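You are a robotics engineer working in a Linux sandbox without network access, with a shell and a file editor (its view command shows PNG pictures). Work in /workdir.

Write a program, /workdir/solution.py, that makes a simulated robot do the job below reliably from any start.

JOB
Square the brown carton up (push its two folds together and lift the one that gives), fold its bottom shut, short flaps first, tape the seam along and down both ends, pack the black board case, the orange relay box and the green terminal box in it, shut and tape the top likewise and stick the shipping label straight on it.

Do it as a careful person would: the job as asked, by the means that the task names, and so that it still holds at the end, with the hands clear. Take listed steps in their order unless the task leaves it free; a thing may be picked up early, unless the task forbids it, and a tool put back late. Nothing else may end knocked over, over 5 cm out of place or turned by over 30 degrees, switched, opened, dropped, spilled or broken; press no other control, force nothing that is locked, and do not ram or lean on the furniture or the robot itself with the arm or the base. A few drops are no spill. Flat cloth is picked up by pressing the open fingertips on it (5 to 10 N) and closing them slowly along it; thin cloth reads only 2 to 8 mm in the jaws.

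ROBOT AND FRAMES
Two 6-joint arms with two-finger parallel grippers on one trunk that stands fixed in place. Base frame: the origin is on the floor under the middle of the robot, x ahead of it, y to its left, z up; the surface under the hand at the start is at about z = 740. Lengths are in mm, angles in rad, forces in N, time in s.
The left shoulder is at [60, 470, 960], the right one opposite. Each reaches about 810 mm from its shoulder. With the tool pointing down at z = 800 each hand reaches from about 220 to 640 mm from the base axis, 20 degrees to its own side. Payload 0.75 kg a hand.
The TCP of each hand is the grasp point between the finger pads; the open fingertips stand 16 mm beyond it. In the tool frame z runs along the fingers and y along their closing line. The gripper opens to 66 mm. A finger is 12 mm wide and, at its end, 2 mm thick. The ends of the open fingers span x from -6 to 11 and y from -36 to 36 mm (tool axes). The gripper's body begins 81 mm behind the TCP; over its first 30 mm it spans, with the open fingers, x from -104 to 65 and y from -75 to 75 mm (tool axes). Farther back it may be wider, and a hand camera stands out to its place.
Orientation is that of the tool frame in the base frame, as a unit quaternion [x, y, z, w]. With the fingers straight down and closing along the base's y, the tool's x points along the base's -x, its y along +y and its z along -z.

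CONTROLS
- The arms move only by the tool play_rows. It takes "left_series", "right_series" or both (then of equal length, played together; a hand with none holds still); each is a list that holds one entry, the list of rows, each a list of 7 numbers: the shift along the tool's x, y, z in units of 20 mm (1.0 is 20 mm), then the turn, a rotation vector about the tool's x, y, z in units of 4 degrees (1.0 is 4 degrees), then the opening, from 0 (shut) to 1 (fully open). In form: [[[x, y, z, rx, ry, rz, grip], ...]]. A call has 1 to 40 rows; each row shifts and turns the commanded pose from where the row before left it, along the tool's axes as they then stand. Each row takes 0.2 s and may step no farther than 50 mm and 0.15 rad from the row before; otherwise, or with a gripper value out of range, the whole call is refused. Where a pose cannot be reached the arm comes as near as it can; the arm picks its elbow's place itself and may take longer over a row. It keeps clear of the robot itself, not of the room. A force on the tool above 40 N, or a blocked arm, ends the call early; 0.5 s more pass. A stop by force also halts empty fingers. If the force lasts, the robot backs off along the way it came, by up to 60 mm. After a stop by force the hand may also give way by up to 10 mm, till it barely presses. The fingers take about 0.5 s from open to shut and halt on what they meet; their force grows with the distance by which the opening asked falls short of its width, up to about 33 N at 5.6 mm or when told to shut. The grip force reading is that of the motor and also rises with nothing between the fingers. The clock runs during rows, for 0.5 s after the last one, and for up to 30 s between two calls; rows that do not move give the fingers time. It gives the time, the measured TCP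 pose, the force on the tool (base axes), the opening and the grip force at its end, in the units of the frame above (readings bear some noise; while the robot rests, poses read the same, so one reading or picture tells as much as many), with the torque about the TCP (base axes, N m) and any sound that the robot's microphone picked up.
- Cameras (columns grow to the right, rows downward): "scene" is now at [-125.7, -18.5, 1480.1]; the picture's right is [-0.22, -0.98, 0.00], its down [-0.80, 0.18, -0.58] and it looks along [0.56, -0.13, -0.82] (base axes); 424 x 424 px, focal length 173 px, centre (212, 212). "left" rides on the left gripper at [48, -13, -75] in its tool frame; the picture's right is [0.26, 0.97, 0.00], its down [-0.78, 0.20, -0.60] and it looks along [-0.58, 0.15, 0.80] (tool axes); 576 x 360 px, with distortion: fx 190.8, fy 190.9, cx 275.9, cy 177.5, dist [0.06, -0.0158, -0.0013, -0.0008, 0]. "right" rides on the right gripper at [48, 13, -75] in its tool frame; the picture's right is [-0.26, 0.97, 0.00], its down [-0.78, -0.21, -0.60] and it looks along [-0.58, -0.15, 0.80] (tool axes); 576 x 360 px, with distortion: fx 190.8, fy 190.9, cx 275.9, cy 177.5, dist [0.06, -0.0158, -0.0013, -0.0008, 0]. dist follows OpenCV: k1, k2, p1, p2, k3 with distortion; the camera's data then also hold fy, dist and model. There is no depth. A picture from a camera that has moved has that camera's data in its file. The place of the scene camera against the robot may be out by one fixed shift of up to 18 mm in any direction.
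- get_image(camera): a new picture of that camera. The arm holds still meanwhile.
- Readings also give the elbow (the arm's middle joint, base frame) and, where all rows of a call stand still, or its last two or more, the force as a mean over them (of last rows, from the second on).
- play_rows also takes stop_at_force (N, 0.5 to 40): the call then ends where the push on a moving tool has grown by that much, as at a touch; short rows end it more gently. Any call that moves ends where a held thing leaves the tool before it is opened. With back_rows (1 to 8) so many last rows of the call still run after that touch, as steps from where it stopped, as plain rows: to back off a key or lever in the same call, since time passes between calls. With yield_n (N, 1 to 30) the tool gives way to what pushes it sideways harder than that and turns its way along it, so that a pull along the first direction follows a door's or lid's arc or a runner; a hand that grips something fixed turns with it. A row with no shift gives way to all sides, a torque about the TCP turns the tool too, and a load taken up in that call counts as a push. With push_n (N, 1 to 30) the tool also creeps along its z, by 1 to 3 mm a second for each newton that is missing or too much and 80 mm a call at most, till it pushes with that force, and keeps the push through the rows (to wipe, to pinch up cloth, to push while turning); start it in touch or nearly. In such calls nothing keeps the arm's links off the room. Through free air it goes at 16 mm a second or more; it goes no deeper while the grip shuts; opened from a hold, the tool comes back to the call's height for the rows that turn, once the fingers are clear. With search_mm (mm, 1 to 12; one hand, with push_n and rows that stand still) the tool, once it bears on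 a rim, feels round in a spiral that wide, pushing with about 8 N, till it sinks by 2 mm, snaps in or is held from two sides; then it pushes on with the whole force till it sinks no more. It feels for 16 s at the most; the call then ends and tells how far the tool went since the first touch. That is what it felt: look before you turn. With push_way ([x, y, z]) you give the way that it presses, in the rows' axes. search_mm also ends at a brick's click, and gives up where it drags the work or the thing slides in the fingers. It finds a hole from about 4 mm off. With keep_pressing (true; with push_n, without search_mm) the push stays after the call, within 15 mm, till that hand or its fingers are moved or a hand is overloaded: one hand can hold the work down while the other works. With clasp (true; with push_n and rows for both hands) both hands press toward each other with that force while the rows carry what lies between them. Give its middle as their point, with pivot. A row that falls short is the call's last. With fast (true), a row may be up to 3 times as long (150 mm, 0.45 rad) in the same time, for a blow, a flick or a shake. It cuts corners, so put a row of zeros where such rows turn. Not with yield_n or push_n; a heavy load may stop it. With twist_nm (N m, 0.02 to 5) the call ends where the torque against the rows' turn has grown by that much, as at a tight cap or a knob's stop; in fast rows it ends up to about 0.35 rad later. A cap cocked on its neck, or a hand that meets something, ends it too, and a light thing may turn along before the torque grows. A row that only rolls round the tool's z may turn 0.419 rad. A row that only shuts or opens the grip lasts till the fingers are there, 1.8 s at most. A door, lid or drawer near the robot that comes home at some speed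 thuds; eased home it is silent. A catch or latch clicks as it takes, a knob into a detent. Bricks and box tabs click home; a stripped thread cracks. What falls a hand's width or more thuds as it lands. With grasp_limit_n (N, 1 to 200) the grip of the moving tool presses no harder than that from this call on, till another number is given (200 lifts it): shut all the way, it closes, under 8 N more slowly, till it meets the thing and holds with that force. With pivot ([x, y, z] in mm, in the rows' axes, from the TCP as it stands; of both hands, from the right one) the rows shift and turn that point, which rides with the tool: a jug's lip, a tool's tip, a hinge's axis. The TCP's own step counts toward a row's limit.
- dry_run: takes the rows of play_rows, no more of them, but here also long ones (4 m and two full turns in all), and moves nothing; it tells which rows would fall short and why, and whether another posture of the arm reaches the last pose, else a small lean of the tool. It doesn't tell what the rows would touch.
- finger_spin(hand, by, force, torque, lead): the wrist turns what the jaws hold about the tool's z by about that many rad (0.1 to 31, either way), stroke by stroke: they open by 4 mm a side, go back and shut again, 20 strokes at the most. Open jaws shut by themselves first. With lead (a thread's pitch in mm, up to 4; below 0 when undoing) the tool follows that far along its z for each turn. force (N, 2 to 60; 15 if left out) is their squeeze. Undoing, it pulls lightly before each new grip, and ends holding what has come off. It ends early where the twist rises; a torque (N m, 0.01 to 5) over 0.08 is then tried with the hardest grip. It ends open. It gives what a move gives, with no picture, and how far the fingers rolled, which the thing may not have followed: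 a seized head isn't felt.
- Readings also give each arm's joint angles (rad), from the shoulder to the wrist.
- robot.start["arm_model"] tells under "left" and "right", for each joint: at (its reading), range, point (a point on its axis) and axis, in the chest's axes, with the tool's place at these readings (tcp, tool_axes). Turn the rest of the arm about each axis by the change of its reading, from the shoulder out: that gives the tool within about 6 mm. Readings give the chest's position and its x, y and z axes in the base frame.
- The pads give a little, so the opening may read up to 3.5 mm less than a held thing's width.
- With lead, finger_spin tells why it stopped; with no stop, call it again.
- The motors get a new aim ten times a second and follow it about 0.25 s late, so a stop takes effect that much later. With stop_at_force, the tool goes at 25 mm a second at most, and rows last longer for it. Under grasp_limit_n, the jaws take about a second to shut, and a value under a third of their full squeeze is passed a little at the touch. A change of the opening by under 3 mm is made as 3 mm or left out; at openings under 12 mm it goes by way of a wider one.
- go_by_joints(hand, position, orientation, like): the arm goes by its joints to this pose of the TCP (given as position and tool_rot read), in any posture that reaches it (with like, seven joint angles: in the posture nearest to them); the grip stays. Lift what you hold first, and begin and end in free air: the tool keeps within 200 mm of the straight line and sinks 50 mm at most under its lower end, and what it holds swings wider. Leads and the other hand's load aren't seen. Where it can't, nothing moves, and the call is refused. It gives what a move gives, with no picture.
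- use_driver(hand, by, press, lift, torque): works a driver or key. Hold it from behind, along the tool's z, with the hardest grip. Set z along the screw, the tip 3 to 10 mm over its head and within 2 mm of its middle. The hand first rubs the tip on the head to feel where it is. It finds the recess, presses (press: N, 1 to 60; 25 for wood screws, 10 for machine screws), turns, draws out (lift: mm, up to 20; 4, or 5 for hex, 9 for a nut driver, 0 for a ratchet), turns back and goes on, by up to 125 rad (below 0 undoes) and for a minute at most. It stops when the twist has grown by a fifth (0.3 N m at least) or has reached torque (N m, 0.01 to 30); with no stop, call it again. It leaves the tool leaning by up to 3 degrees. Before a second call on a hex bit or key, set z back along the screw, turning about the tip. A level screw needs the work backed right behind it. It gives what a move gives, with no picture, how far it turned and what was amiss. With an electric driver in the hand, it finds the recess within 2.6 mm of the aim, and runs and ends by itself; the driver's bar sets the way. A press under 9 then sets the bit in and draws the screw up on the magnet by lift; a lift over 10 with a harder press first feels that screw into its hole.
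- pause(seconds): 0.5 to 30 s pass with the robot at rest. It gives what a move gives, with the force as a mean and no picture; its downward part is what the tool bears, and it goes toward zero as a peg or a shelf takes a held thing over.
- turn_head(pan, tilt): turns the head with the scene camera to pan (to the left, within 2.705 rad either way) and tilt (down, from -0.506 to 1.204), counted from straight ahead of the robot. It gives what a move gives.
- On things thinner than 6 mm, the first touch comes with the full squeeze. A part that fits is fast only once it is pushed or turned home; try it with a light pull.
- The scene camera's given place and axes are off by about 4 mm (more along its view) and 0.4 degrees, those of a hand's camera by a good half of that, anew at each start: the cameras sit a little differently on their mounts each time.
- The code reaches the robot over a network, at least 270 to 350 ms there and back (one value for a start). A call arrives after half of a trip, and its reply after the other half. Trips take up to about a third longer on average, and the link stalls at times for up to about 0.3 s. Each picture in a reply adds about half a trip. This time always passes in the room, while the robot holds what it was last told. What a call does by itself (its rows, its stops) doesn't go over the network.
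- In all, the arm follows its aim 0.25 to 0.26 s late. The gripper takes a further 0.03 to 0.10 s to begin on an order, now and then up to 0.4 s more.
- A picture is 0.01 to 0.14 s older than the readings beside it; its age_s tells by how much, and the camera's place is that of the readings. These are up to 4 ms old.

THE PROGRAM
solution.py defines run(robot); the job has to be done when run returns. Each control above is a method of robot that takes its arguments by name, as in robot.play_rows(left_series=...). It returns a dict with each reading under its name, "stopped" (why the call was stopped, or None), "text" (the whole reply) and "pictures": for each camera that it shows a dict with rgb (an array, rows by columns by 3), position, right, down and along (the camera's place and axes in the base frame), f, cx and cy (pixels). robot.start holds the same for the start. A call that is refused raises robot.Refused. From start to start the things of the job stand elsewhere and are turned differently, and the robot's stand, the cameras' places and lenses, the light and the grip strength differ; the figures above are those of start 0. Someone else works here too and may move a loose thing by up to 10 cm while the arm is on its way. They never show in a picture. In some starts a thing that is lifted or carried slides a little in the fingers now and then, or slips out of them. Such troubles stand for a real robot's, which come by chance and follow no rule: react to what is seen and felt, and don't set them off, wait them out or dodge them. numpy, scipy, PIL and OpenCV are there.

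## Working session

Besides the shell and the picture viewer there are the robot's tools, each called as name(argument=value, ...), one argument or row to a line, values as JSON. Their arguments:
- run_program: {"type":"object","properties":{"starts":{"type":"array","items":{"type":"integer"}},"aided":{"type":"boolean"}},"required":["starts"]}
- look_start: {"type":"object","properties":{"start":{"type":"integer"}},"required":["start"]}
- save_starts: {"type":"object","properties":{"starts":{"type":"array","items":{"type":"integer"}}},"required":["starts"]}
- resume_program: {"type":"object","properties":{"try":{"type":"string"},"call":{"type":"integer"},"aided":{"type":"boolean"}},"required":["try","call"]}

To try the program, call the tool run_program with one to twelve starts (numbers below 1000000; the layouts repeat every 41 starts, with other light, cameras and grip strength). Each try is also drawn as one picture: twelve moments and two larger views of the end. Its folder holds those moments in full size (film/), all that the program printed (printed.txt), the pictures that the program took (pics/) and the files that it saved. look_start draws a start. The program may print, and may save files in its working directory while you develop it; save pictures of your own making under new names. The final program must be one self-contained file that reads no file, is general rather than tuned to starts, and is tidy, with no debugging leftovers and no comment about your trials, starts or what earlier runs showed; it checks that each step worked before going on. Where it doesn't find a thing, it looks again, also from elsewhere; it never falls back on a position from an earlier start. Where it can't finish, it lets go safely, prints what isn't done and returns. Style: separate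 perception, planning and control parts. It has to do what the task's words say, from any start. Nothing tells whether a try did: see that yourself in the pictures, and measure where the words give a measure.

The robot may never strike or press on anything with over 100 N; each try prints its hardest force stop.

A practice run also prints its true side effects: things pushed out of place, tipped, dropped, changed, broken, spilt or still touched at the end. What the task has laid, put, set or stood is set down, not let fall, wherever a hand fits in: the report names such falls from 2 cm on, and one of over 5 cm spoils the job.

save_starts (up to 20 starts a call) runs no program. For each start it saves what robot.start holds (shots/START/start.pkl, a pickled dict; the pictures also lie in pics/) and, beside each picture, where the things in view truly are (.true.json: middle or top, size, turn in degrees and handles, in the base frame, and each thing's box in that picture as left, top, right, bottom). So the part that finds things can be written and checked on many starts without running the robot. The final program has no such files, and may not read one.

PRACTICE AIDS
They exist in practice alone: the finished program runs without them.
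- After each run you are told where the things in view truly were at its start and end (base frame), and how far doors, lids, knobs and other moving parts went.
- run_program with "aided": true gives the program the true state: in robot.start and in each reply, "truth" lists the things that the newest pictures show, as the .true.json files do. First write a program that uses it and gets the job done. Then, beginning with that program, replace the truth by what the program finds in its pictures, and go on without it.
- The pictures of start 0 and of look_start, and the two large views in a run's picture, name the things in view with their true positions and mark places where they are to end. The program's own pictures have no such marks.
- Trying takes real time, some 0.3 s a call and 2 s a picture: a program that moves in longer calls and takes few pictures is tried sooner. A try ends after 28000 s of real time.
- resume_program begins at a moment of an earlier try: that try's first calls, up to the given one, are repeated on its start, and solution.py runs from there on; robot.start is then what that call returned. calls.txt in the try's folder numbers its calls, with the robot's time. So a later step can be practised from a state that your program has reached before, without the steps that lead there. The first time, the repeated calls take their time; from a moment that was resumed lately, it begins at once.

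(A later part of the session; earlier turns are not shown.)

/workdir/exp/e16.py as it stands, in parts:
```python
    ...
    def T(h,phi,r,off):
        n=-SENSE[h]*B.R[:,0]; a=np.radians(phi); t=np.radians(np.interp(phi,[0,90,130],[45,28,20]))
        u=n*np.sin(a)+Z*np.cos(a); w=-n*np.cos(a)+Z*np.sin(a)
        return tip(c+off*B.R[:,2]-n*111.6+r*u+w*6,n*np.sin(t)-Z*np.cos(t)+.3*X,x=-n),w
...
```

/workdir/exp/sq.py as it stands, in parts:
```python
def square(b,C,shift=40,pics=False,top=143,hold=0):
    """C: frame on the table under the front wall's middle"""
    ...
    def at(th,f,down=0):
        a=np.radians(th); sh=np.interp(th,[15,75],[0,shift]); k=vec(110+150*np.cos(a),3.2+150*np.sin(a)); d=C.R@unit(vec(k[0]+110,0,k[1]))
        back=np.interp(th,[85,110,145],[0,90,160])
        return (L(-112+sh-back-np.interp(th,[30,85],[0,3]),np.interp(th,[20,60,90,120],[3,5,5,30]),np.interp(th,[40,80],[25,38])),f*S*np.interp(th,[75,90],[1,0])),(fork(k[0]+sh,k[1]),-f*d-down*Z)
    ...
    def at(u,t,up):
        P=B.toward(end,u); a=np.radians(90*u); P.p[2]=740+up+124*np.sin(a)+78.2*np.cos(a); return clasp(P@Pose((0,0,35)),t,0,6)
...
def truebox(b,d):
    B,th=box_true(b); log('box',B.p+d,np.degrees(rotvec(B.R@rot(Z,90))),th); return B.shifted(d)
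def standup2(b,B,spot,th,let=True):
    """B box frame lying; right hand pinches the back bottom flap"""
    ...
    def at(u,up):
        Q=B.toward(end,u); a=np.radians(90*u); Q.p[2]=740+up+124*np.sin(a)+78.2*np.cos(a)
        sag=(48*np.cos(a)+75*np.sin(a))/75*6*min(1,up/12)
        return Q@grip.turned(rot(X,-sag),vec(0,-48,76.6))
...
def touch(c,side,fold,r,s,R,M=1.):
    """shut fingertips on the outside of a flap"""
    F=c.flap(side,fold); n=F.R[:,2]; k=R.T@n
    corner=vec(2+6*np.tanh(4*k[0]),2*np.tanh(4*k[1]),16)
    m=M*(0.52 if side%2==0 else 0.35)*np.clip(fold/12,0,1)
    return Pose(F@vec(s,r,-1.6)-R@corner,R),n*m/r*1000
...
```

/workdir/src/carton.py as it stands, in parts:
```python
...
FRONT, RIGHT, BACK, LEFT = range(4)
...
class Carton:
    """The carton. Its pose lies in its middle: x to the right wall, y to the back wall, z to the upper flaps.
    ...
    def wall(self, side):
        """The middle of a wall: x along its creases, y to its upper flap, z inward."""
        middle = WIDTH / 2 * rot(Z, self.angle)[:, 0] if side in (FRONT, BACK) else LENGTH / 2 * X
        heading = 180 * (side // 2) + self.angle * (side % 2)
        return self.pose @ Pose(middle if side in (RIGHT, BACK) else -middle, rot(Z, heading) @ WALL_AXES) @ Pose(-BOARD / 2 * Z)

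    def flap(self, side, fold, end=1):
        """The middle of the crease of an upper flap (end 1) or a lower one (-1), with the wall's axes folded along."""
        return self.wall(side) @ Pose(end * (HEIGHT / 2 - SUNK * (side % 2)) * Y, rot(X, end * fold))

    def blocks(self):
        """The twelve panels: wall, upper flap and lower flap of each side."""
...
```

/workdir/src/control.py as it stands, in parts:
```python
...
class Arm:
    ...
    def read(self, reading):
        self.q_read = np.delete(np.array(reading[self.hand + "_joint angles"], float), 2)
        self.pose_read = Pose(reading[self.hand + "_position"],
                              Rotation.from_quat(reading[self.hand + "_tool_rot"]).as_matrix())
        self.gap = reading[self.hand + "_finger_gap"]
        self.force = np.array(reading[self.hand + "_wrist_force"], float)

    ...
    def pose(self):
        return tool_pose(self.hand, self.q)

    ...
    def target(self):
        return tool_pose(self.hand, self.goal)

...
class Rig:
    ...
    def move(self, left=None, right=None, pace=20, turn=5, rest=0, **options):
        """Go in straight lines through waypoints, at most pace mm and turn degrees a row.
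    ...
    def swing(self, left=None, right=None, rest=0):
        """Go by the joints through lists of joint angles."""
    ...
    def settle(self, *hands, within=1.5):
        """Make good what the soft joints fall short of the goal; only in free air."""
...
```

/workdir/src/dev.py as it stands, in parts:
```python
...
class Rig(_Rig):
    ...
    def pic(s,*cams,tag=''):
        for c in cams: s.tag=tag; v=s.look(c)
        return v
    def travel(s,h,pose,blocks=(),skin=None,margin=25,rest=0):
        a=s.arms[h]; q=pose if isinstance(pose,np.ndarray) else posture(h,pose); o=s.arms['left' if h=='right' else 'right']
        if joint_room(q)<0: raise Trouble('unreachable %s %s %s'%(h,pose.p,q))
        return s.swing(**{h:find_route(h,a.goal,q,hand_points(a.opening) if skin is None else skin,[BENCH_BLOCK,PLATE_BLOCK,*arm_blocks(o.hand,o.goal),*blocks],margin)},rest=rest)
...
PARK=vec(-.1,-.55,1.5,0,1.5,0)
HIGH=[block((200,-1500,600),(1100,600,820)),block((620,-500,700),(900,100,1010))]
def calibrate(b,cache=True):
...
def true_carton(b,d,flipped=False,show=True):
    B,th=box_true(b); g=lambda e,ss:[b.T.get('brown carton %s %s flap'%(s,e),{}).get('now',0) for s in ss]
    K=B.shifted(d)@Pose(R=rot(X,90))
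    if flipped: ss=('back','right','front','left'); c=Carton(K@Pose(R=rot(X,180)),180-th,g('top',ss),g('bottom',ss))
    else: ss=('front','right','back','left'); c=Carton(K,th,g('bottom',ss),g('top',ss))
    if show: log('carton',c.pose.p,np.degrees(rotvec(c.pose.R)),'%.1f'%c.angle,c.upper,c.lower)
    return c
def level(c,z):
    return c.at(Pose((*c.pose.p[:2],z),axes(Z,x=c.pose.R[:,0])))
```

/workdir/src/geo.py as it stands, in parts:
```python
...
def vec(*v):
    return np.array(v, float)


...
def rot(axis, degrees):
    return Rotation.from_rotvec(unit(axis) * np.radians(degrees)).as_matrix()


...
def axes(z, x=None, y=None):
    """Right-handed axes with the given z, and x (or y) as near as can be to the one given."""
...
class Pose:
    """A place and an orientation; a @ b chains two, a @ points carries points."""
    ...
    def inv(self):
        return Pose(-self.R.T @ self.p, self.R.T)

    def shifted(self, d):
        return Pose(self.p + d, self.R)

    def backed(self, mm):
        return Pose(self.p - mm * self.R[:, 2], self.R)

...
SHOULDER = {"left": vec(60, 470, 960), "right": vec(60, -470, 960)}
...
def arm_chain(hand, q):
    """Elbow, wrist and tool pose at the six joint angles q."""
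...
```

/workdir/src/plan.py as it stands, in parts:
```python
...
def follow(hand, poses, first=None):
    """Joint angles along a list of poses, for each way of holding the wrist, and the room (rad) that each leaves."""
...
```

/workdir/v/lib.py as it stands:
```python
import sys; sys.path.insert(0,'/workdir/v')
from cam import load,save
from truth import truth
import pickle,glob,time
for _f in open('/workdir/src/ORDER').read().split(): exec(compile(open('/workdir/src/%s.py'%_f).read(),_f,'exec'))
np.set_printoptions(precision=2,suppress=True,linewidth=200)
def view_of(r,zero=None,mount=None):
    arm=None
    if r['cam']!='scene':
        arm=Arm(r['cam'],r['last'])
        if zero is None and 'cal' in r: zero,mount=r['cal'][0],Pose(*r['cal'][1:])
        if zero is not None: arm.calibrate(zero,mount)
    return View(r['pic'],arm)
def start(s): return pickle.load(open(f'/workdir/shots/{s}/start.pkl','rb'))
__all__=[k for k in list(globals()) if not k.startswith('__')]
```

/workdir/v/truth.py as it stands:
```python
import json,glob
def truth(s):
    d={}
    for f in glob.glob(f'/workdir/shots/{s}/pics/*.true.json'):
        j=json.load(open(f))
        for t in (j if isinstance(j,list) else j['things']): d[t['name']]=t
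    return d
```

```bash
cd /workdir && cat >> exp/sq.py <<'E'
def shut_flaps(b,c,d,z=864,flipped=False):
    tc=lambda:level(true_carton(b,d,flipped),z)
    c=Carton(c.pose,90,c.upper)
    def R(side,t): n=c.wall(side).R[:,2]; return axes(n*np.sin(np.radians(t))-Z*np.cos(np.radians(t)),x=-n)
    H=lambda w:[-f*vec(1,1,0)-4*Z for _,f in w]
    def L(f,r,M=.8):
        P,F=touch(c,LEFT,f,r,76.6,R(LEFT,48),M); return P,F
    b.move(left=50); b.travel('left',L(-22,62)[0],c.blocks()+HIGH); b.settle('left')
    for grp in (((0,62,1),(12,62,1),(30,62,1)),((45,60),(60,58)),((80,52,.7),(97,48,.6))):
        w=[L(*g) for g in grp]; b.move(left=w,right=H(w),pace=8)
    b.move(left=0,right=np.zeros(3),rest=2); b.pic('left')
    b.move(right=30,rest=1); b.move(right=b.right.target.backed(50)); tc()
    P=lambda f,r,M=.8:touch(c,RIGHT,f,r,np.interp(f,[20,70],[-15,10]),R(RIGHT,45),M)
    b.move(right=0); b.travel('right',P(-22,62)[0],c.blocks()+HIGH); b.settle('right')
    for grp in (((0,62,1),(12,62,1),(30,62,1)),((45,60),(60,58)),((80,52,.7),(97,50,.6))):
        w=[P(*g) for g in grp]; b.move(right=w,left=[f-3*Z for f in H(w)],pace=8)
    b.pic('scene')
    G=c.flap(BACK,0).inv()@b.left.target
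    roll=lambda f:(c.flap(BACK,f)@G,-7*Z)
    for f in (10,20,30,45): b.move(left=roll(f),turn=3)
    b.pic('scene')
    b.move(right=(b.right.target.backed(90),np.zeros(3)),pace=12)
    b.move(left=roll(56),turn=3); b.pic('scene'); tc()
    return c
E
cat > exp/e20.py <<'E'
exec(open('/workdir/exp/sq.py').read())
def run(robot):
    b=Rig(robot); p=calibrate(b); b.swing(left=[PARK],right=[PARK])
    d=np.r_[p[:2]-b.T['brown carton']['centre'][:2],0]; s17=p[0]>400
    square(b,Pose((*p[:2],740),rot(Z,p[2])),pics=True,top=143 if s17 else 135,hold=0 if s17 else 3)
    B=truebox(b,d); standup2(b,B,(375,-140,-90),85,False)
    b.move(right=b.right.target.shifted(6*Z))
    c=level(true_carton(b,d),864); c=c.at(c.pose.shifted(c.pose.R[:,0]*9))
    c=shut_flaps(b,c,d)
E
./mk exp/e20.py 022_start17 33
```

```text
20:43:30
```

resume_program(
  try="022_start17",
  call=33,
  aided=true,
)

```text
start 17: the program crashed; ended at 135 s after 24 calls; force stops 0; side effects: sp carton back is still touched; sp carton back bottom is still touched; sp carton left bottom is still touched; picture: runs/030_start17/film.png
truly, at the start (base frame, mm): brown carton middle [425.0, -135.0, 742.0], turned -90.0 degrees; black board case middle [479.0, 236.0, 753.0], turned 173.0 degrees; brown carton inside top [383.0, -135.0, 818.0], turned -90.0 degrees; orange relay box middle [367.0, 69.0, 757.0], turned 174.0 degrees; green terminal box middle [341.0, 196.0, 755.0], turned 75.0 degrees; shipping label middle [535.0, 110.0, 815.0], turned -90.0 degrees; brown carton back bottom flap middle [339.0, -285.0, 751.0], turned to 0.0 degrees (shut 90.0, open 0.0); brown carton front bottom flap middle [339.0, -135.0, 742.0], turned to 0.0 degrees (shut 90.0, open 0.0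); brown carton back wall middle [425.0, -285.0, 751.0], turned to 178.0 degrees (shut 90.0, open 0.0); brown carton left bottom flap middle [343.0, -100.0, 748.0], turned to 0.0 degrees (shut 90.0, open 0.0); brown carton left wall middle [425.0, -100.0, 748.0], turned to 2.0 degrees (shut 90.0, open 0.0); brown carton back top flap middle [511.0, -285.0, 751.0], turned to 0.0 degrees (shut 90.0, open 0.0); brown carton front top flap middle [511.0, -135.0, 742.0], turned to 0.0 degrees (shut 90.0, open 0.0); brown carton left top flap middle [507.0, -100.0, 748.0], turned to 0.0 degrees (shut 90.0, open 0.0); label feeder middle [561.0, 110.0, 777.0], turned -90.0 degrees; blue tape gun middle [449.0, -533.0, 769.0], turned 5.0 degrees
truly, at the end (base frame, mm): brown carton middle [300.0, -154.0, 864.0], turned -91.0 degrees; black board case middle [479.0, 236.0, 753.0], turned 173.0 degrees; brown carton inside top [377.0, -156.0, 907.0], turned -91.0 degrees; orange relay box middle [367.0, 69.0, 757.0], turned 174.0 degrees; green terminal box middle [341.0, 196.0, 755.0], turned 75.0 degrees; shipping label middle [535.0, 110.0, 815.0], turned -90.0 degrees; brown carton left bottom flap middle [377.0, -85.0, 905.0], turned to 95.4 degrees (shut 90.0, open 0.0); brown carton back bottom flap middle [429.0, -164.0, 942.0], turned to 40.7 degrees (shut 90.0, open 0.0); brown carton left wall middle [380.0, -48.0, 864.0], turned to 87.4 degrees (shut 90.0, open 0.0); brown carton right bottom flap middle [377.0, -233.0, 907.0], turned to 93.8 degrees (shut 90.0, open 0.0); brown carton back wall middle [454.0, -165.0, 865.0], turned to 92.6 degrees (shut 90.0, open 0.0); brown carton right wall middle [374.0, -271.0, 865.0], turned to 87.4 degrees (shut 90.0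, open 0.0); brown carton front bottom flap middle [300.0, -154.0, 951.0], turned to -1.1 degrees (shut 90.0, open 0.0); brown carton front top flap middle [299.0, -155.0, 778.0], turned to -2.7 degrees (shut 90.0, open 0.0); label feeder middle [561.0, 110.0, 777.0], turned -90.0 degrees; blue tape gun middle [449.0, -533.0, 769.0], turned 5.0 degrees
truly, parts that move: brown carton back bottom flap turns from 90 (shut) to 0 (open) degrees: 0 at the start, -0.1 to 40.7 on the way, 40.7 at the end; brown carton front bottom flap turns from 90 (shut) to 0 (open) degrees: 0 at the start, -3.4 to 0.1 on the way, -1.1 at the end; brown carton back wall turns from 90 (shut) to 0 (open) degrees: 178 at the start, 90.8 to 178 on the way, 92.6 at the end; brown carton left bottom flap turns from 90 (shut) to 0 (open) degrees: 0 at the start, 0 to 100.9 on the way, 95.4 at the end; brown carton left wall turns from 90 (shut) to 0 (open) degrees: 2 at the start, 2 to 89.2 on the way, 87.4 at the end; brown carton back top flap turns from 90 (shut) to 0 (open) degrees: 0 at the start, -1.9 to 2.5 on the way, 1.9 at the end; brown carton front top flap turns from 90 (shut) to 0 (open) degrees: 0 at the start, -2.7 to 1.2 on the way, -2.7 at the end; brown carton left top flap turns from 90 (shut) to 0 (open) degrees: 0 at the start, 0 to 0 on the way, 0 at the end
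Traceback (most recent call last):
  File "solution.py", line 902, in run
    def run(robot): _run(Replay(robot,'022_start17',33))
                    ~~~~^^^^^^^^^^^^^^^^^^^^^^^^^^^^^^^^
  File "solution.py", line 899, in run
    c=shut_flaps(b,c,d)
  File "<string>", line 116, in shut_flaps
  File "solution.py", line 355, in move
    raise Trouble("the %s arm cannot reach %s" % (hand, pose.p.round()))
<run_path>.Trouble: the left arm cannot reach [446. -83. 917.]
```

```bash
cd /workdir && ./lg 34 | cut -c1-200; python3 v/show.py last 2 1 -4 -3 -2 -1
```

```text
20:45:03
runs/030_start17
#34 R(452 -185 989) e(0 -1 3)1 F(2 2 -7) g2.4  Lw=81.6 Rw=81.6 |carton (302 -135 867) y-91 t90 
carton [ 376.2 -143.8  867.5] [  1.6   0.7 -90.6] 81.6 [ 0.1 -0.   0.1  0. ] [ 0.2 -0.   0.5  0. ]
#35 L(423 177 906) e(-1 -1 4)1 F(0 -0 -3) g49.6  Lw=81.6 Rw=81.6 |carton (303 -135 867) y-91 t89 
#36 L(455 -4 973) e(1 -1 0)0 F(-12 8 -2) g49.6  Lw=81.6 Rw=81.6 |carton (304 -135 867) y-91 t89 
#37 L(454 -59 969) e(0 -1 -3)1 F(-9 15 0) g49.6 R(450 -184 992) e(-2 -0 5)2 F(5 -2 -2) g2.4  LB=29 Lw=88.9 Rw=88.9 |carton (299 -160 864) y-89 t89 
#38 L(460 -81 953) e(6 3 -2)1 F(-11 15 3) g49.6 R(453 -188 991) e(1 -4 4)1 F(2 -2 -3) g2.4  LB=54 Lw=89.2 Rw=89.2 |carton (301 -164 867) y-91 t90 
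#39 L(454 -86 920) e(0 -2 -0)1 F(3 -4 8) g49.6 R(450 -185 992) e(-1 -1 5)1 F(-2 -0 -4) g2.4  LB=98 Lw=88.6 Rw=88.6 |carton (299 -162 867) y-90 t90 
#40 L(453 -86 919) e(-1 -3 -2)0 F(2 -2 7) g2.7 R(451 -186 991) e(-0 -2 4)1 F(-1 0 -7) g2.4  LB=96 Lw=87.4 Rw=87.4 |carton (301 -158 867) y-91 t90 
#41 pic left 
#42 R(452 -185 994) e(1 -1 7)1 F(1 1 -4) g30.6  LB=96 Lw=87.4 Rw=87.4 
#43 R(452 -225 1022) e(1 -1 4)1 F(3 1 -5) g30.6  LB=96 Lw=87.4 Rw=87.4 
carton [ 376.  -159.2  867.1] [ -1.3  -1.4 -90.6] 87.4 [ 0.1 -0.   1.3 95.9] [ 1.1 -0.   0.7  0. ]
#44 R(452 -225 1023) e(0 -2 5)1 F(2 1 -6)  LB=96 Lw=87.4 Rw=87.4 
#45 R(391 -306 977) e(2 -2 3)1 F(0 -0 3)  LB=96 Lw=87.4 Rw=87.4 
#46 R(388 -304 973) e(-2 -0 -0)0 F(1 1 3)  LB=96 Lw=87.4 Rw=87.4 |carton (301 -159 867) y-91 t90 
#47 R(390 -302 974) e(0 1 1)0 F(-6 -0 -1)  LB=96 Lw=87.4 Rw=87.4 
#48 L(452 -88 919) e(-2 -4 -2)1 F(-10 14 6) g2.7 R(387 -249 971) e(1 -1 -2)0 F(1 -6 4)  LB=96 Lw=87.4 RB=37 Rw=87.4 |carton (297 -156 866) y-92 t90 
#49 L(448 -89 918) e(-5 -5 -3)2 F(-5 4 7) g2.7 R(374 -225 954) e(4 -3 -0)1 F(1 -4 7)  LB=96 Lw=87.4 RB=63 Rw=87.4 |carton (293 -152 865) y-94 t90 
#50 L(447 -90 918) e(-6 -7 -3)2 F(4 -6 9) g2.7 R(370 -220 927) e(4 1 6)2 F(1 -3 15)  LB=96 Lw=87.4 RB=89 Rw=87.4 |carton (292 -153 864) y-94 t90 
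#51 pic scene 
#52 L(445 -89 918) e(-7 -5 -3)2 F(12 -15 2) g3.7  BB=3 LB=98 Lw=87.4 RB=90 Rw=87.4 |carton (292 -153 864) y-93 t90 
#53 L(448 -86 919) e(-3 -3 -2)3 F(10 -11 1) g5.8  BB=13 LB=100 Lw=87.4 RB=91 Rw=87.4 |carton (297 -153 864) y-92 t90 
#54 L(446 -86 919) e(-3 -3 -1)3 F(9 -10 1) g7.1  BB=22 BT=2 FB=-3 LB=101 Lw=87.4 RB=93 Rw=87.4 |carton (298 -153 864) y-92 t90 
#55 L(443 -87 922) e(-4 -4 4)2 F(4 -2 3) g6.5  BB=39 FB=-3 LB=97 Lw=87.4 RB=95 Rw=87.4 |carton (299 -153 864) y-92 t90 
#56 pic scene 
#57 R(365 -283 986) e(1 1 1)0 F(2 0 -6)  BB=41 LB=95 Lw=87.4 RB=94 Rw=87.4 |carton (300 -154 864) y-91 t90 
last 8
```

```bash
cd /workdir/v && cat > t9.py <<'E'
from lib import *
c=Carton(Pose((375,-150,864),rot(Z,-90))); n=c.wall(LEFT).R[:,2]
for sg in (1,-1):
    R=axes(n*np.sin(np.radians(48))-Z*np.cos(np.radians(48)),x=-n*sg)
    P=Pose((453,-86,919),R); G=c.flap(BACK,0).inv()@P
    room,path=follow('left',[c.flap(BACK,f)@G for f in (0,20,40,60)]); print(room); print(np.array(path))
E
python3 t9.py
```

```text
-0.0587104742436784
[[ 0.8   0.89  0.85 -2.41 -0.88  2.04]
 [ 0.82  0.83  0.96 -2.43 -0.75  1.96]
 [ 0.85  0.79  1.05 -2.45 -0.63  1.88]
 [ 0.87  0.75  1.13 -2.46 -0.5   1.81]
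 [ 0.89  0.73  1.21 -2.46 -0.38  1.72]
 [ 0.91  0.71  1.27 -2.43 -0.25  1.61]
 [ 0.93  0.7   1.33 -2.3  -0.13  1.4 ]
 [ 0.95  0.69  1.38 -1.   -0.04  0.02]
 [ 0.97  0.69  1.42  0.16 -0.14 -1.22]
 [ 0.98  0.7   1.45  0.29 -0.26 -1.42]]
-0.37492140088550086
[[ 0.8   0.89  0.85  0.74  0.88  2.04]
 [ 0.82  0.83  0.96  0.71  0.75  1.96]
 [ 0.85  0.79  1.05  0.69  0.63  1.88]
 [ 0.87  0.75  1.13  0.68  0.5   1.81]
 [ 0.89  0.73  1.21  0.68  0.38  1.72]
 [ 0.91  0.71  1.27  0.71  0.25  1.61]
 [ 0.93  0.7   1.33  0.84  0.13  1.4 ]
 [ 0.95  0.69  1.38  2.14  0.04  0.02]
 [ 0.97  0.69  1.42  3.31  0.14 -1.22]
 [ 0.98  0.7   1.45  3.43  0.26 -1.42]]
```

```bash
cd /workdir && for r in 011 012; do ls runs/$r*; cat runs/$r*/log.txt runs/$r*/printed.txt 2>/dev/null | cut -c1-170 | head -60; done
```

```text
calls.txt
film
film.png
log.txt
pics
printed.txt
rec.pkl
solution.py
#1 pic scene   LW=2.0 |carton [399, -81, 742] y-76 t0
#2 R(331 -438 950) e(1 2 0)1 F(2 0 3)  LW=2.0 |gun [416, -430, 769] y6 t0 
#3 pic right   LW=2.0
{'name': 'blue tape gun', 'centre': [416.0, -430.0, 769.0], 'size': [307.0, 125.0, 58.0], 'yaw': 6.0, 'tilt': 0, 'foot_top_z': [740.0, 798.0], 'handles': [[325.0, -456.0,
#4 L(338 -145 980) e(0 3 -3)1 F(-8 14 -2)  LW=2.0 
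#5 R(360 -449 812) e(2 4 3)1 F(1 0 3) g45.9  LW=2.0 
#6 pic right   LW=2.0
#7 R(361 -448 772) e(3 4 2)1 F(1 0 5) g45.9  LW=2.0 
#8 pic right   LW=2.0
#9 R(361 -449 771) e(3 4 2)1 F(3 -0 7) g22.1  LW=2.0 |gun [416, -427, 769] y4 t0 
25.0
#10 pic right   LW=2.0
#11 R(355 -449 778) e(-3 4 -6)1 F(4 -0 -10) g21.8  LW=2.0 |gun [410, -426, 774] y6 t2 
[-0.16, -0.4, -0.06] {'name': 'blue tape gun', 'centre': [410.0, -426.0, 774.0], 'size': [307.0, 125.0, 58.0], 'yaw': 6.0, 'tilt': 2, 'foot_top_z': [739.0, 809.0], 'handl
#12 R(350 -449 800) e(-8 4 -9)2 F(1 -0 -12) g21.8  LW=2.0 |gun [405, -425, 789] y7 t8 
[-0.08, -0.1, -0.07] {'name': 'blue tape gun', 'centre': [405.0, -425.0, 789.0], 'size': [307.0, 125.0, 58.0], 'yaw': 7.0, 'tilt': 8, 'foot_top_z': [739.0, 840.0], 'handl
#13 R(353 -450 908) e(-5 3 -11)2 F(2 0 -10) g21.6  LW=2.0 |gun [397, -427, 862] y7 t43 
[-0.02, -0.04, -0.02] {'name': 'blue tape gun', 'centre': [397.0, -427.0, 862.0], 'size': [307.0, 125.0, 58.0], 'yaw': 7.0, 'tilt': 43, 'foot_top_z': [735.0, 988.0], 'han
#14 pic right   LW=2.0
#15 pic left   LW=2.0
#17 pic scene   LW=2.0 |gun [398, -428, 863] y7 t44
#18 R(356 -451 1006) e(-2 2 -12)2 F(3 0 -9) g21.6  LW=2.0 |gun [390, -430, 948] y7 t58 
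#19 R(331 -330 1045) e(1 -0 -5)2 F(9 -3 -9) g21.6  LW=2.0 |gun [343, -281, 994] y93 t134 
[-0.16, 0.07, 0.33] {'name': 'blue tape gun', 'centre': [343.0, -281.0, 994.0], 'size': [307.0, 125.0, 58.0], 'yaw': 93.0, 'tilt': 134, 'foot_top_z': [862.0, 1126.0], 'ha
#20 pic right   LW=2.0
#21 pic left   LW=2.0
#22 pic scene   LW=2.0
calls.txt
film
film.png
log.txt
pics
printed.txt
rec.pkl
solution.py
#1 R(331 -438 949) e(1 2 -1)1 F(4 0 3)  LW=2.0 |carton [399, -81, 742] y-76 t0 |gun [416, -430, 769] y6 t0 
#2 pic right   LW=2.0
#3 L(321 -31 764) e(5 -3 12)1 F(-4 9 14)  LW=2.0 |carton [402, -86, 742] y-75 t0 
#5 R(373 -450 759) e(1 4 2)1 F(-1 -1 5) g36.1  LW=2.0 |carton [402, -87, 742] y-75 t0 
#6 R(373 -450 759) e(1 4 2)1 F(-2 -1 7) g21.8  LW=2.0 |carton [403, -87, 742] y-75 t0 |gun [416, -428, 769] y5 t0 
25.5
#7 pic right   LW=2.0
#8 R(370 -450 765) e(-2 4 -7)1 F(7 -1 -11) g21.8  LW=2.0 |gun [414, -427, 773] y6 t2 
#9 R(369 -449 779) e(-3 4 -8)1 F(5 -0 -10) g21.6  LW=2.0 |gun [413, -426, 783] y6 t7 
#10 R(366 -450 798) e(-7 4 -9)2 F(1 0 -11) g21.6  LW=2.0 |gun [410, -426, 796] y6 t13 
in hand [-46.8  19.    0.8] [ 3.4 11.3 -0.8]
#11 R(371 -448 864) e(-1 5 -3)3 F(-6 3 1) g21.6  LW=2.0 |carton [403, -88, 742] y-75 t0 |gun [414, -428, 877] y31 t85 
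#12 pic scene   LW=2.0 |gun [414, -428, 878] y31 t85
#13 R(391 -189 975) e(-3 -0 -12)3 F(-0 -0 -11) g21.6  LW=2.0 |gun [427, -162, 947] y52 t103 
#14 pic scene   LW=2.0
#15 pic left   LW=2.0 |gun [427, -162, 947] y51 t103
#16 pic right   LW=2.0 |gun [427, -162, 948] y51 t103
in hand [-48.2  13.4  14.7] [ 7.1 23.8  0.1]
#17 R(396 -192 939) e(-0 0 -9)3 F(9 2 -12) g21.6  LW=2.0 |gun [438, -188, 911] y17 t90 
   roller [ 492.7 -171.3  772.7] T [0.13, 0.31, 0.23]
#18 R(396 -192 934) e(-0 1 1)2 F(0 -1 1) g21.6  LW=2.0 |gun [439, -188, 907] y17 t90 
   roller [ 496.7 -170.6  770.1] T [-0.29, 0.3, -0.05]
#19 R(396 -191 926) e(0 1 3)1 F(0 -0 3) g21.6  LW=2.0 |gun [439, -187, 901] y17 t90 
   roller [ 499.8 -168.1  765.6] T [-0.32, 0.07, -0.06]
#20 R(397 -191 923) e(0 1 6)1 F(-1 -2 4) g21.6  LW=2.0 |gun [440, -186, 899] y17 t90 
   roller [ 504.9 -165.2  765.8] T [-0.23, -0.16, -0.06]
#21 pic left   LW=2.0
#22 R(379 -196 915) e(1 2 -2)1 F(8 3 -6) g21.6  LW=2.0 |gun [423, -191, 894] y17 t90 
   roller [ 496.4 -167.8  765.7] T [-0.22, -0.35, -0.02]
#23 R(349 -205 916) e(1 2 -1)1 F(7 2 -7) g21.6  LW=2.0 |gun [393, -200, 895] y18 t90 
   roller [ 465.8 -177.6  766.2] T [-0.26, -0.32, -0.01]
#24 R(311 -216 916) e(1 2 -1)1 F(6 2 -8) g21.6  LW=2.0 |gun [355, -211, 895] y18 t90 
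   roller [ 427.7 -187.7  766.4] T [-0.28, -0.22, 0.02]
#25 R(273 -228 916) e(1 2 -1)1 F(6 2 -8) g21.6  LW=2.0 |gun [317, -223, 895] y18 t91 
   roller [ 388.9 -198.7  766.1] T [-0.26, -0.21, 0.02]
#26 pic left   LW=2.0
#27 pic scene   LW=2.0
#28 R(262 -232 936) e(-0 1 -2)2 F(6 2 -14) g21.6  LW=2.0 |gun [305, -228, 909] y18 t92 
   roller [ 363.8 -206.4  773.1] T [0.25, 0.24, 0.03]
#29 R(258 -233 959) e(-4 0 -5)3 F(1 1 -15) g21.6  LW=2.0 |gun [301, -229, 931] y18 t92 
   roller [ 358.9 -207.4  794.8] T [0.25, 0.28, 0.03]
#30 pic left   LW=2.0
#31 R(324 -216 982) e(-3 -3 -3)1 F(-7 -1 -4) g21.6  LW=2.0 |gun [356, -218, 938] y16 t91 
   roller [ 358.6 -214.7  788.5] T [0.0, 0.1, -0.17]
#32 pic left   LW=2.0
#33 R(390 -196 981) e(-2 -3 -3)1 F(-9 -2 -3) g21.6  LW=2.0 |gun [407, -202, 928] y4 t90 
   roller [ 359.8 -213.1  786.5] T [-0.03, -0.03, -0.31]
#34 pic left   LW=2.0 |gun [407, -202, 928] y6 t90
#35 R(451 -178 956) e(-2 -2 -4)0 F(-10 -2 -2) g21.6  LW=2.0 |gun [452, -188, 901] y-163 t89 
   roller [ 363.6 -212.6  782.8] T [0.04, -0.1, -0.25]
#36 pic left   LW=2.0
#37 R(414 -188 968) e(-0 -1 -12)2 F(12 4 -9) g21.6  LW=2.0 |gun [414, -198, 913] y-163 t89 
   roller [ 321.2 -219.3  797.6] T [0.17, 0.11, 0.07]
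#38 pic left   LW=2.0
#39 pic scene   LW=2.0
```

```bash
cd /workdir/v && cat > t10.py <<'E'
from lib import *
ROLLER=vec(141,-50,3)
def gun_at(p,u,P):
    a=np.radians(P); x=-(np.cos(a)*u+np.sin(a)*Z); y=-(np.sin(a)*u-np.cos(a)*Z); R=np.column_stack([x,y,np.cross(x,y)])
    return Pose(p-R@ROLLER,R)
def grip(g):
    a=np.radians(g); return Pose((-50,-17,-10),axes(vec(np.sin(a),0,-np.cos(a)),x=-X))
for g in (0,20):
  for top in (915,843):
    print('gamma',g,'top',top)
    for xc,yc in ((375,-150),(400,-150),(375,-100),(400,-200),(430,-150)):
        o=''
        for az in (90,100,110,120,135,150):
            u=rot(Z,az)@X; C=vec(xc,yc,top)
            way=[(-150,-55,100),(-125,-55,100),(-125,12,100),(0,12,75),(125,12,45),(125,-55,45),(160,-55,60)]
            room,path=follow('right',[gun_at(C+s*u+z*Z,u,P)@grip(g) for s,z,P in way])
            if room>0:
                w=np.array([arm_chain('right',q)[1]-SHOULDER['right'] for q in path]); o+=' | %d: %.2f %3.0f-%3.0f'%(az,room,np.hypot(*w[:,:2].T).min(),np.linalg.norm(w,axis=1).max())
            else: o+=' | %d: ---          '%az
        print(xc,yc,o)
E
python3 t10.py
```

```text
gamma 0 top 915
375 -150  | 90: 0.27 165-585 | 100: 0.24 185-543 | 110: ---           | 120: ---           | 135: ---           | 150: ---          
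400 -150  | 90: 0.24 185-591 | 100: 0.17 208-548 | 110: ---           | 120: ---           | 135: ---           | 150: ---          
375 -100  | 90: ---           | 100: 0.23 210-591 | 110: 0.05 237-546 | 120: ---           | 135: ---           | 150: ---          
400 -200  | 90: 0.36 163-544 | 100: ---           | 110: ---           | 120: ---           | 135: ---           | 150: ---          
430 -150  | 90: 0.18 211-599 | 100: 0.11 236-555 | 110: ---           | 120: ---           | 135: ---           | 150: ---          
gamma 0 top 843
375 -150  | 90: 0.16 165-574 | 100: 0.17 185-531 | 110: ---           | 120: ---           | 135: ---           | 150: ---          
400 -150  | 90: 0.13 185-580 | 100: 0.12 208-536 | 110: ---           | 120: ---           | 135: ---           | 150: ---          
375 -100  | 90: ---           | 100: 0.13 210-580 | 110: 0.02 237-535 | 120: ---           | 135: ---           | 150: ---          
400 -200  | 90: 0.27 163-532 | 100: ---           | 110: ---           | 120: ---           | 135: ---           | 150: ---          
430 -150  | 90: 0.08 211-589 | 100: 0.08 236-543 | 110: ---           | 120: ---           | 135: ---           | 150: ---          
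gamma 20 top 915
375 -150  | 90: ---           | 100: 0.07 194-604 | 110: 0.01 231-558 | 120: ---           | 135: ---           | 150: ---          
400 -150  | 90: ---           | 100: ---           | 110: ---           | 120: ---           | 135: ---           | 150: ---          
375 -100  | 90: ---           | 100: ---           | 110: ---           | 120: ---           | 135: ---           | 150: ---          
400 -200  | 90: 0.02 171-605 | 100: ---           | 110: ---           | 120: ---           | 135: ---           | 150: ---          
430 -150  | 90: ---           | 100: ---           | 110: ---           | 120: ---           | 135: ---           | 150: ---          
gamma 20 top 843
375 -150  | 90: ---           | 100: 0.11 194-587 | 110: ---           | 120: ---           | 135: ---           | 150: ---          
400 -150  | 90: ---           | 100: 0.04 218-591 | 110: ---           | 120: ---           | 135: ---           | 150: ---          
375 -100  | 90: ---           | 100: ---           | 110: ---           | 120: ---           | 135: ---           | 150: ---          
400 -200  | 90: 0.20 171-588 | 100: ---           | 110: ---           | 120: ---           | 135: ---           | 150: ---          
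430 -150  | 90: ---           | 100: ---           | 110: ---           | 120: ---           | 135: ---           | 150: ---          
```

```bash
cd /workdir && python3 - <<'E'
s=open('/workdir/exp/sq.py').read()
s=s.replace("/75*6*min(1,up/12)","/75*(6 if spot[0]==375 else 1)*min(1,up/12)")
i=s.index("    for f in (10,20,30,45): b.move(left=roll(f),turn=3)")
s=s[:i]+'''    b.move(left=[roll(f) for f in (10,20,30,38)],turn=3)
    b.move(right=(b.right.target.backed(90),np.zeros(3)),pace=12)
    c=Carton(tc().pose,90,(0,90,38,90)); u=-c.pose.R[:,0]; n=c.wall(FRONT).R[:,2]
    def Fr(f,r,t,M=.8):
        z=n*np.tan(np.radians(t))+u*np.tan(np.radians(40))-Z
        return touch(c,FRONT,f,r,-35,axes(z,y=np.cross(z,-u)),M)
    b.travel('right',Fr(-20,62,25)[0],c.blocks()+HIGH); b.settle('right')
    for grp in (((0,62,25,1),(12,62,25,1),(30,62,25,1)),((45,60,22),(60,58,18)),((75,55,12),(90,52,8))):
        w=[Fr(*g) for g in grp]; b.move(right=w,left=[f-3*Z for f in H(w)],pace=8)
    b.move(right=-15*Z,left=(roll(28)[0],np.zeros(3))); b.pic('scene')
    b.move(left=30,rest=1); b.move(left=b.left.target.backed(80),pace=12)
    c=Carton(tc().pose,90,(90,90,20,90))
    def Bk(f,M=.8):
        r=np.interp(f,[20,45,70,90],[60,55,48,42.6]); F=c.flap(BACK,f); Rr=R(LEFT,45)
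        P=Pose(F@vec(-55,r,-1.6)-34*c.pose.R[:,1]-Rr@vec(8,0,16),Rr)
        return P,F.R[:,2]*M*.52/r*1000*np.clip((f-15)/25,0,1)
    b.move(left=66); b.travel('left',Bk(5)[0].shifted(40*Z),c.blocks()+HIGH,margin=15); b.move(left=Bk(5),pace=10); b.settle('left')
    for grp in ((20,35,50),(65,80,90)):
        w=[Bk(f) for f in grp]; b.move(left=w,right=[-f*vec(1,1,0)*.5-15*Z for _,f in w],pace=8)
    b.move(left=-22*Z,right=-5*Z); b.move(right=(b.right.target.backed(90),np.zeros(3)),pace=12)
    b.pic('scene','right'); return tc()
'''
open('/workdir/exp/sq.py','w').write(s)
E
cat > exp/e21.py <<'E'
exec(open('/workdir/exp/sq.py').read())
def run(robot):
    b=Rig(robot); p=calibrate(b); b.swing(left=[PARK],right=[PARK])
    d=np.r_[p[:2]-b.T['brown carton']['centre'][:2],0]; s17=p[0]>400
    square(b,Pose((*p[:2],740),rot(Z,p[2])),pics=True,top=143 if s17 else 135,hold=0 if s17 else 3)
    B=truebox(b,d); standup2(b,B,(385,-118,-81),85,False)
    c=level(true_carton(b,d),864); c=c.at(c.pose.shifted(c.pose.R[:,0]*9))
    c=shut_flaps(b,c,d)
E
./mk exp/e21.py 020_start17 20
```

```text
20:47:35
```

resume_program(
  try="020_start17",
  call=20,
  aided=true,
)

```text
start 17: the program ran to its end; ended at 179 s after 59 calls; force stops 0; side effects: sp carton back bottom is still touched; sp carton front bottom is still touched; picture: runs/031_start17/film.png
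truly, at the start (base frame, mm): brown carton middle [425.0, -135.0, 742.0], turned -90.0 degrees; black board case middle [479.0, 236.0, 753.0], turned 173.0 degrees; brown carton inside top [383.0, -135.0, 818.0], turned -90.0 degrees; orange relay box middle [367.0, 69.0, 757.0], turned 174.0 degrees; green terminal box middle [341.0, 196.0, 755.0], turned 75.0 degrees; shipping label middle [535.0, 110.0, 815.0], turned -90.0 degrees; brown carton back bottom flap middle [339.0, -285.0, 751.0], turned to 0.0 degrees (shut 90.0, open 0.0); brown carton front bottom flap middle [339.0, -135.0, 742.0], turned to 0.0 degrees (shut 90.0, open 0.0); brown carton back wall middle [425.0, -285.0, 751.0], turned to 178.0 degrees (shut 90.0, open 0.0); brown carton left bottom flap middle [343.0, -100.0, 748.0], turned to 0.0 degrees (shut 90.0, open 0.0); brown carton left wall middle [425.0, -100.0, 748.0], turned to 2.0 degrees (shut 90.0, open 0.0); brown carton back top flap middle [511.0, -285.0, 751.0], turned to 0.0 degrees (shut 90.0, open 0.0); brown carton front top flap middle [511.0, -135.0, 742.0], turned to 0.0 degrees (shut 90.0, open 0.0); brown carton left top flap middle [507.0, -100.0, 748.0], turned to 0.0 degrees (shut 90.0, open 0.0); label feeder middle [561.0, 110.0, 777.0], turned -90.0 degrees; blue tape gun middle [449.0, -533.0, 769.0], turned 5.0 degrees
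truly, at the end (base frame, mm): brown carton middle [318.0, -140.0, 864.0], turned -80.0 degrees; black board case middle [479.0, 236.0, 753.0], turned 173.0 degrees; brown carton inside top [394.0, -127.0, 906.0], turned -80.0 degrees; orange relay box middle [367.0, 69.0, 757.0], turned 174.0 degrees; green terminal box middle [341.0, 196.0, 755.0], turned 75.0 degrees; shipping label middle [535.0, 110.0, 815.0], turned -90.0 degrees; brown carton left bottom flap middle [380.0, -58.0, 908.0], turned to 90.0 degrees (shut 90.0, open 0.0); brown carton front bottom flap middle [356.0, -134.0, 912.0], turned to 90.3 degrees (shut 90.0, open 0.0); brown carton back bottom flap middle [433.0, -127.0, 912.0], turned to 90.3 degrees (shut 90.0, open 0.0); brown carton left wall middle [375.0, -20.0, 864.0], turned to 87.5 degrees (shut 90.0, open 0.0); brown carton right bottom flap middle [408.0, -203.0, 908.0], turned to 90.0 degrees (shut 90.0, open 0.0); brown carton back wall middle [470.0, -120.0, 864.0], turned to 92.5 degrees (shut 90.0, open 0.0); brown carton right wall middle [413.0, -240.0, 864.0], turned to 87.5 degrees (shut 90.0, open 0.0); brown carton left top flap middle [375.0, -20.0, 781.0], turned to 0.0 degrees (shut 90.0, open 0.0); brown carton front top flap middle [317.0, -140.0, 778.0], turned to -1.3 degrees (shut 90.0, open 0.0); label feeder middle [561.0, 110.0, 777.0], turned -90.0 degrees
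truly, parts that move: brown carton back bottom flap turns from 90 (shut) to 0 (open) degrees: 0 at the start, -1.6 to 90.3 on the way, 90.3 at the end; brown carton front bottom flap turns from 90 (shut) to 0 (open) degrees: 0 at the start, -3.1 to 90.3 on the way, 90.3 at the end; brown carton back wall turns from 90 (shut) to 0 (open) degrees: 178 at the start, 92.4 to 178 on the way, 92.5 at the end; brown carton left bottom flap turns from 90 (shut) to 0 (open) degrees: 0 at the start, 0 to 98.2 on the way, 90 at the end; brown carton left wall turns from 90 (shut) to 0 (open) degrees: 2 at the start, 2 to 87.6 on the way, 87.5 at the end; brown carton back top flap turns from 90 (shut) to 0 (open) degrees: 0 at the start, -0.9 to 2.1 on the way, 2.1 at the end; brown carton front top flap turns from 90 (shut) to 0 (open) degrees: 0 at the start, -1.6 to 1.7 on the way, -1.3 at the end; brown carton left top flap turns from 90 (shut) to 0 (open) degrees: 0 at the start, 0 to 0 on the way, 0 at the end
```

```bash
cd /workdir && ./lg 27 | cut -c1-180; python3 v/show.py last 2 1 -4 -3 -2 -1
```

```text
20:50:49
runs/031_start17
#27 R(302 -220 897) e(-1 -1 3)0 F(2 2 0) g2.4  Lw=83.5 Rw=83.5 |carton (424 -174 743) y-87 t1 
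#28 R(303 -222 914) e(-1 -2 -1)1 F(-0 2 -14) g2.4  Lw=83.5 Rw=83.5 |carton (418 -175 758) y-87 t3 
#29 R(378 -191 1045) e(0 -3 3)1 F(-7 -3 -2) g2.4  Lw=83.5 Rw=83.5 |carton (349 -152 851) y-84 t47 
#30 pic scene 
#31 R(469 -151 1004) e(1 -2 3)1 F(-11 -2 -2) g2.4  Lw=83.5 Rw=83.5 |carton (315 -128 877) y-82 t88 
#32 pic scene 
#33 R(469 -148 991) e(2 1 10)2 F(5 2 8) g2.4  Lw=83.3 Rw=83.3 |carton (314 -125 868) y-82 t90 
carton [ 389.1 -120.1  868.1] [  1.9   1.6 -81.9] 83.3 [ 0.1 -0.   0.7  0. ] [ 0.1 -0.   0.   0. ]
#34 L(423 177 905) e(-1 -1 2)1 F(4 -1 -2) g49.6  Lw=83.2 Rw=83.2 
#35 L(447 30 975) e(2 -1 2)1 F(-10 8 -1) g49.6  Lw=83.1 Rw=83.1 
#36 L(445 30 972) e(-1 -1 -1)1 F(-2 -1 2) g49.6  Lw=83.1 Rw=83.1 |carton (314 -124 868) y-82 t90 
#37 L(444 32 973) e(-2 1 -0)0 F(9 -8 -3) g49.6  Lw=83.0 Rw=83.0 
#38 L(445 31 974) e(-0 -0 1)0 F(-8 6 1) g49.6  Lw=83.0 Rw=83.0 
#39 L(455 -22 970) e(2 2 -2)0 F(-10 14 -0) g49.6 R(464 -142 987) e(-3 7 6)2 F(1 -1 7) g2.4  FB=-3 LB=32 Lw=80.7 Rw=80.7 |carton (309 -123 864) y-80 t90 
#40 L(463 -45 950) e(6 5 -4)1 F(-8 10 3) g49.6 R(466 -144 987) e(-1 5 6)2 F(-3 -2 7) g2.4  LB=62 Lw=86.4 Rw=86.4 |carton (311 -138 864) y-80 t90 
#41 L(460 -48 921) e(3 1 -0)1 F(1 -1 7) g49.6 R(466 -145 987) e(-2 5 6)1 F(1 3 9) g2.4  LB=96 Lw=87.5 Rw=87.5 |carton (311 -141 864) y-80 t90 
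#42 L(455 -51 919) e(-1 -3 -2)1 F(4 -4 9) g2.7 R(469 -147 987) e(1 2 6)2 F(-1 1 3) g2.4  LB=93 Lw=87.4 Rw=87.4 |carton (315 -140 864) y-81 t90 
#43 pic left 
#44 R(468 -150 983) e(1 -0 3)1 F(3 2 2) g30.6  LB=93 Lw=87.4 Rw=87.4 |carton (316 -140 865) y-81 t90 
#45 R(475 -190 1017) e(1 -2 5)1 F(4 2 -5) g30.6  LB=93 Lw=87.4 Rw=87.4 
carton [ 390.7 -129.   864.2] [ -0.4   0.4 -81.4] 87.4 [-1.4 -0.   1.  92.7] [ 0.4 -0.   1.4  0. ]
#46 R(474 -190 1018) e(1 -2 6)1 F(1 1 -6)  LB=93 Lw=87.4 Rw=87.4 
#47 R(427 -278 976) e(1 -2 2)1 F(10 2 1)  LB=93 Lw=87.4 Rw=87.4 
#48 R(427 -275 975) e(1 1 2)0 F(-8 -1 -1)  LB=93 Lw=87.4 Rw=87.4 
#49 R(426 -276 972) e(-0 -0 -2)0 F(2 -0 3)  LB=93 Lw=87.4 Rw=87.4 
#50 R(426 -276 973) e(-0 0 -1)0 F(8 1 -2)  LB=93 Lw=87.4 Rw=87.4 
#51 L(456 -51 920) e(-1 -3 -1)0 F(-6 10 8) g2.7 R(414 -222 973) e(0 -0 1)0 F(2 -4 5)  LB=93 Lw=87.4 RB=29 Rw=87.4 |carton (314 -139 864) y-82 t90 
#52 L(453 -53 920) e(-4 -4 -1)1 F(-3 6 8) g2.7 R(401 -204 957) e(6 -7 2)1 F(11 -2 2)  LB=93 Lw=87.4 RB=54 Rw=87.4 |carton (310 -138 864) y-83 t90 
#53 L(453 -53 918) e(-4 -4 -2)1 F(-7 7 8) g2.7 R(392 -197 925) e(2 0 4)1 F(2 -0 9)  LB=93 Lw=87.4 RB=92 Rw=87.4 |carton (311 -138 864) y-83 t90 
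#54 pic scene 
#55 L(449 -50 918) e(-2 -1 -1)3 F(7 -6 2) g7.8  BB=30 LB=98 Lw=87.4 RB=96 Rw=87.4 |carton (317 -139 864) y-81 t90 
#56 R(399 -261 985) e(-0 -1 1)0 F(3 2 -6)  BB=30 LB=98 Lw=87.5 RB=88 Rw=87.5 
carton [ 391.7 -127.9  864. ] [ -0.    0.  -81.4] 87.5 [-1.4 88.2 29.7 98.2] [ 0.4 -0.   1.4  0. ]
#57 R(292 -186 984) e(0 -0 2)0 F(-0 -1 5)  BB=30 LB=98 Lw=87.5 RB=88 Rw=87.5 
#58 R(290 -186 980) e(-1 -1 -2)0 F(-1 -1 3)  BB=30 LB=98 Lw=87.5 RB=88 Rw=87.5 
#59 R(292 -185 984) e(-0 1 2)0 F(-6 -3 -1)  BB=30 LB=98 Lw=87.5 RB=88 Rw=87.5 
#60 R(292 -186 982) e(0 -0 -1)0 F(2 0 4)  BB=30 LB=98 Lw=87.6 RB=88 Rw=87.6 
#61 L(450 -49 918) e(-1 0 -1)3 F(3 0 1) g7.8 R(344 -177 980) e(2 -2 -1)1 F(-10 -5 3)  BB=31 FB=31 LB=98 Lw=87.5 RB=88 Rw=87.5 |carton (318 -140 864) y-80 t90 
#62 L(449 -50 919) e(-2 -0 0)3 F(2 -1 1) g7.8 R(369 -173 959) e(5 -1 -0)1 F(-7 -2 4)  BB=31 FB=62 LB=98 Lw=87.4 RB=88 Rw=87.4 |carton (317 -141 864) y-80 t90 
#63 L(448 -51 919) e(-3 -1 0)3 F(-2 2 1) g7.8 R(376 -172 930) e(4 -2 -1)1 F(-4 -2 6)  BB=31 FB=90 LB=98 Lw=87.4 RB=90 Rw=87.4 |carton (315 -141 864) y-81 t90 
#64 L(449 -51 920) e(-4 -4 0)1 F(-8 6 2) g5.8 R(377 -172 930) e(6 -2 -1)1 F(-2 -1 14)  BB=25 FB=90 LB=95 Lw=87.5 RB=90 Rw=87.5 |carton (316 -141 864) y-81 t90 
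#65 pic scene 
#66 L(456 -50 926) e(4 -2 6)1 F(1 0 5) g29.2  BB=14 FB=90 LB=96 Lw=87.4 RB=90 Rw=87.4 |carton (315 -141 864) y-81 t90 
#67 L(420 6 970) e(1 -1 3)0 F(9 -8 -4) g29.6  BB=14 FB=90 LB=90 Lw=87.4 RB=90 Rw=87.4 |carton (314 -141 864) y-80 t90 
carton [ 388.5 -128.5  864. ] [ -0.    0.  -80.3] 87.4 [90.3 90.  14.2 90. ] [ 1.7 -0.  -0.7  0. ]
#68 L(421 7 969) e(2 -1 2)0 F(9 -8 -3)  BB=14 FB=90 LB=90 Lw=87.4 RB=90 Rw=87.4 
#69 L(418 -62 1030) e(2 -0 1)0 F(-11 12 -4)  BB=14 FB=90 LB=90 Lw=87.4 RB=90 Rw=87.4 |carton (314 -140 864) y-80 t90 
#70 L(418 -64 992) e(1 -2 3)1 F(2 -1 4)  BB=14 FB=90 LB=90 Lw=87.4 RB=90 Rw=87.4 
#71 L(418 -61 987) e(1 1 -1)1 F(13 -13 -1)  BB=14 FB=90 LB=90 Lw=87.4 RB=90 Rw=87.4 
#72 L(416 -62 990) e(-1 1 2)0 F(12 -12 1)  BB=14 FB=90 LB=90 Lw=87.4 RB=90 Rw=87.4 
#73 L(415 -63 986) e(-1 -1 -3)1 F(-11 13 -1)  BB=14 FB=90 LB=90 Lw=87.4 RB=90 Rw=87.4 
#74 L(381 -69 969) e(0 -0 4)1 F(9 -3 5) R(376 -171 930) e(5 -1 -1)1 F(-1 -2 17)  BB=45 FB=90 LB=90 Lw=87.4 RB=90 Rw=87.4 
#75 L(371 -73 931) e(-8 -5 1)1 F(-4 6 17) R(377 -171 929) e(6 -1 -2)1 F(1 -0 11)  BB=90 FB=90 LB=90 Lw=87.4 RB=90 Rw=87.4 |carton (315 -140 864) y-80 t90 
#76 L(371 -74 930) e(-7 -5 -1)1 F(-4 8 28) R(378 -171 930) e(6 -1 -1)1 F(2 1 4)  BB=90 FB=90 LB=90 Lw=87.4 RB=90 Rw=87.4 |carton (316 -140 864) y-80 t90 
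#77 R(372 -229 999) e(1 -0 -1)0 F(2 1 -6)  BB=90 BT=2 FB=90 LB=90 Lw=87.5 RB=90 Rw=87.5 |carton (318 -140 864) y-80 t90 
#78 pic scene 
#79 pic right 
carton [ 392.5 -127.4  864. ] [ -0.    0.  -80.3] 87.5 [90.3 90.  90.3 90. ] [-1.2 -0.   2.1  0. ]
last 10
```

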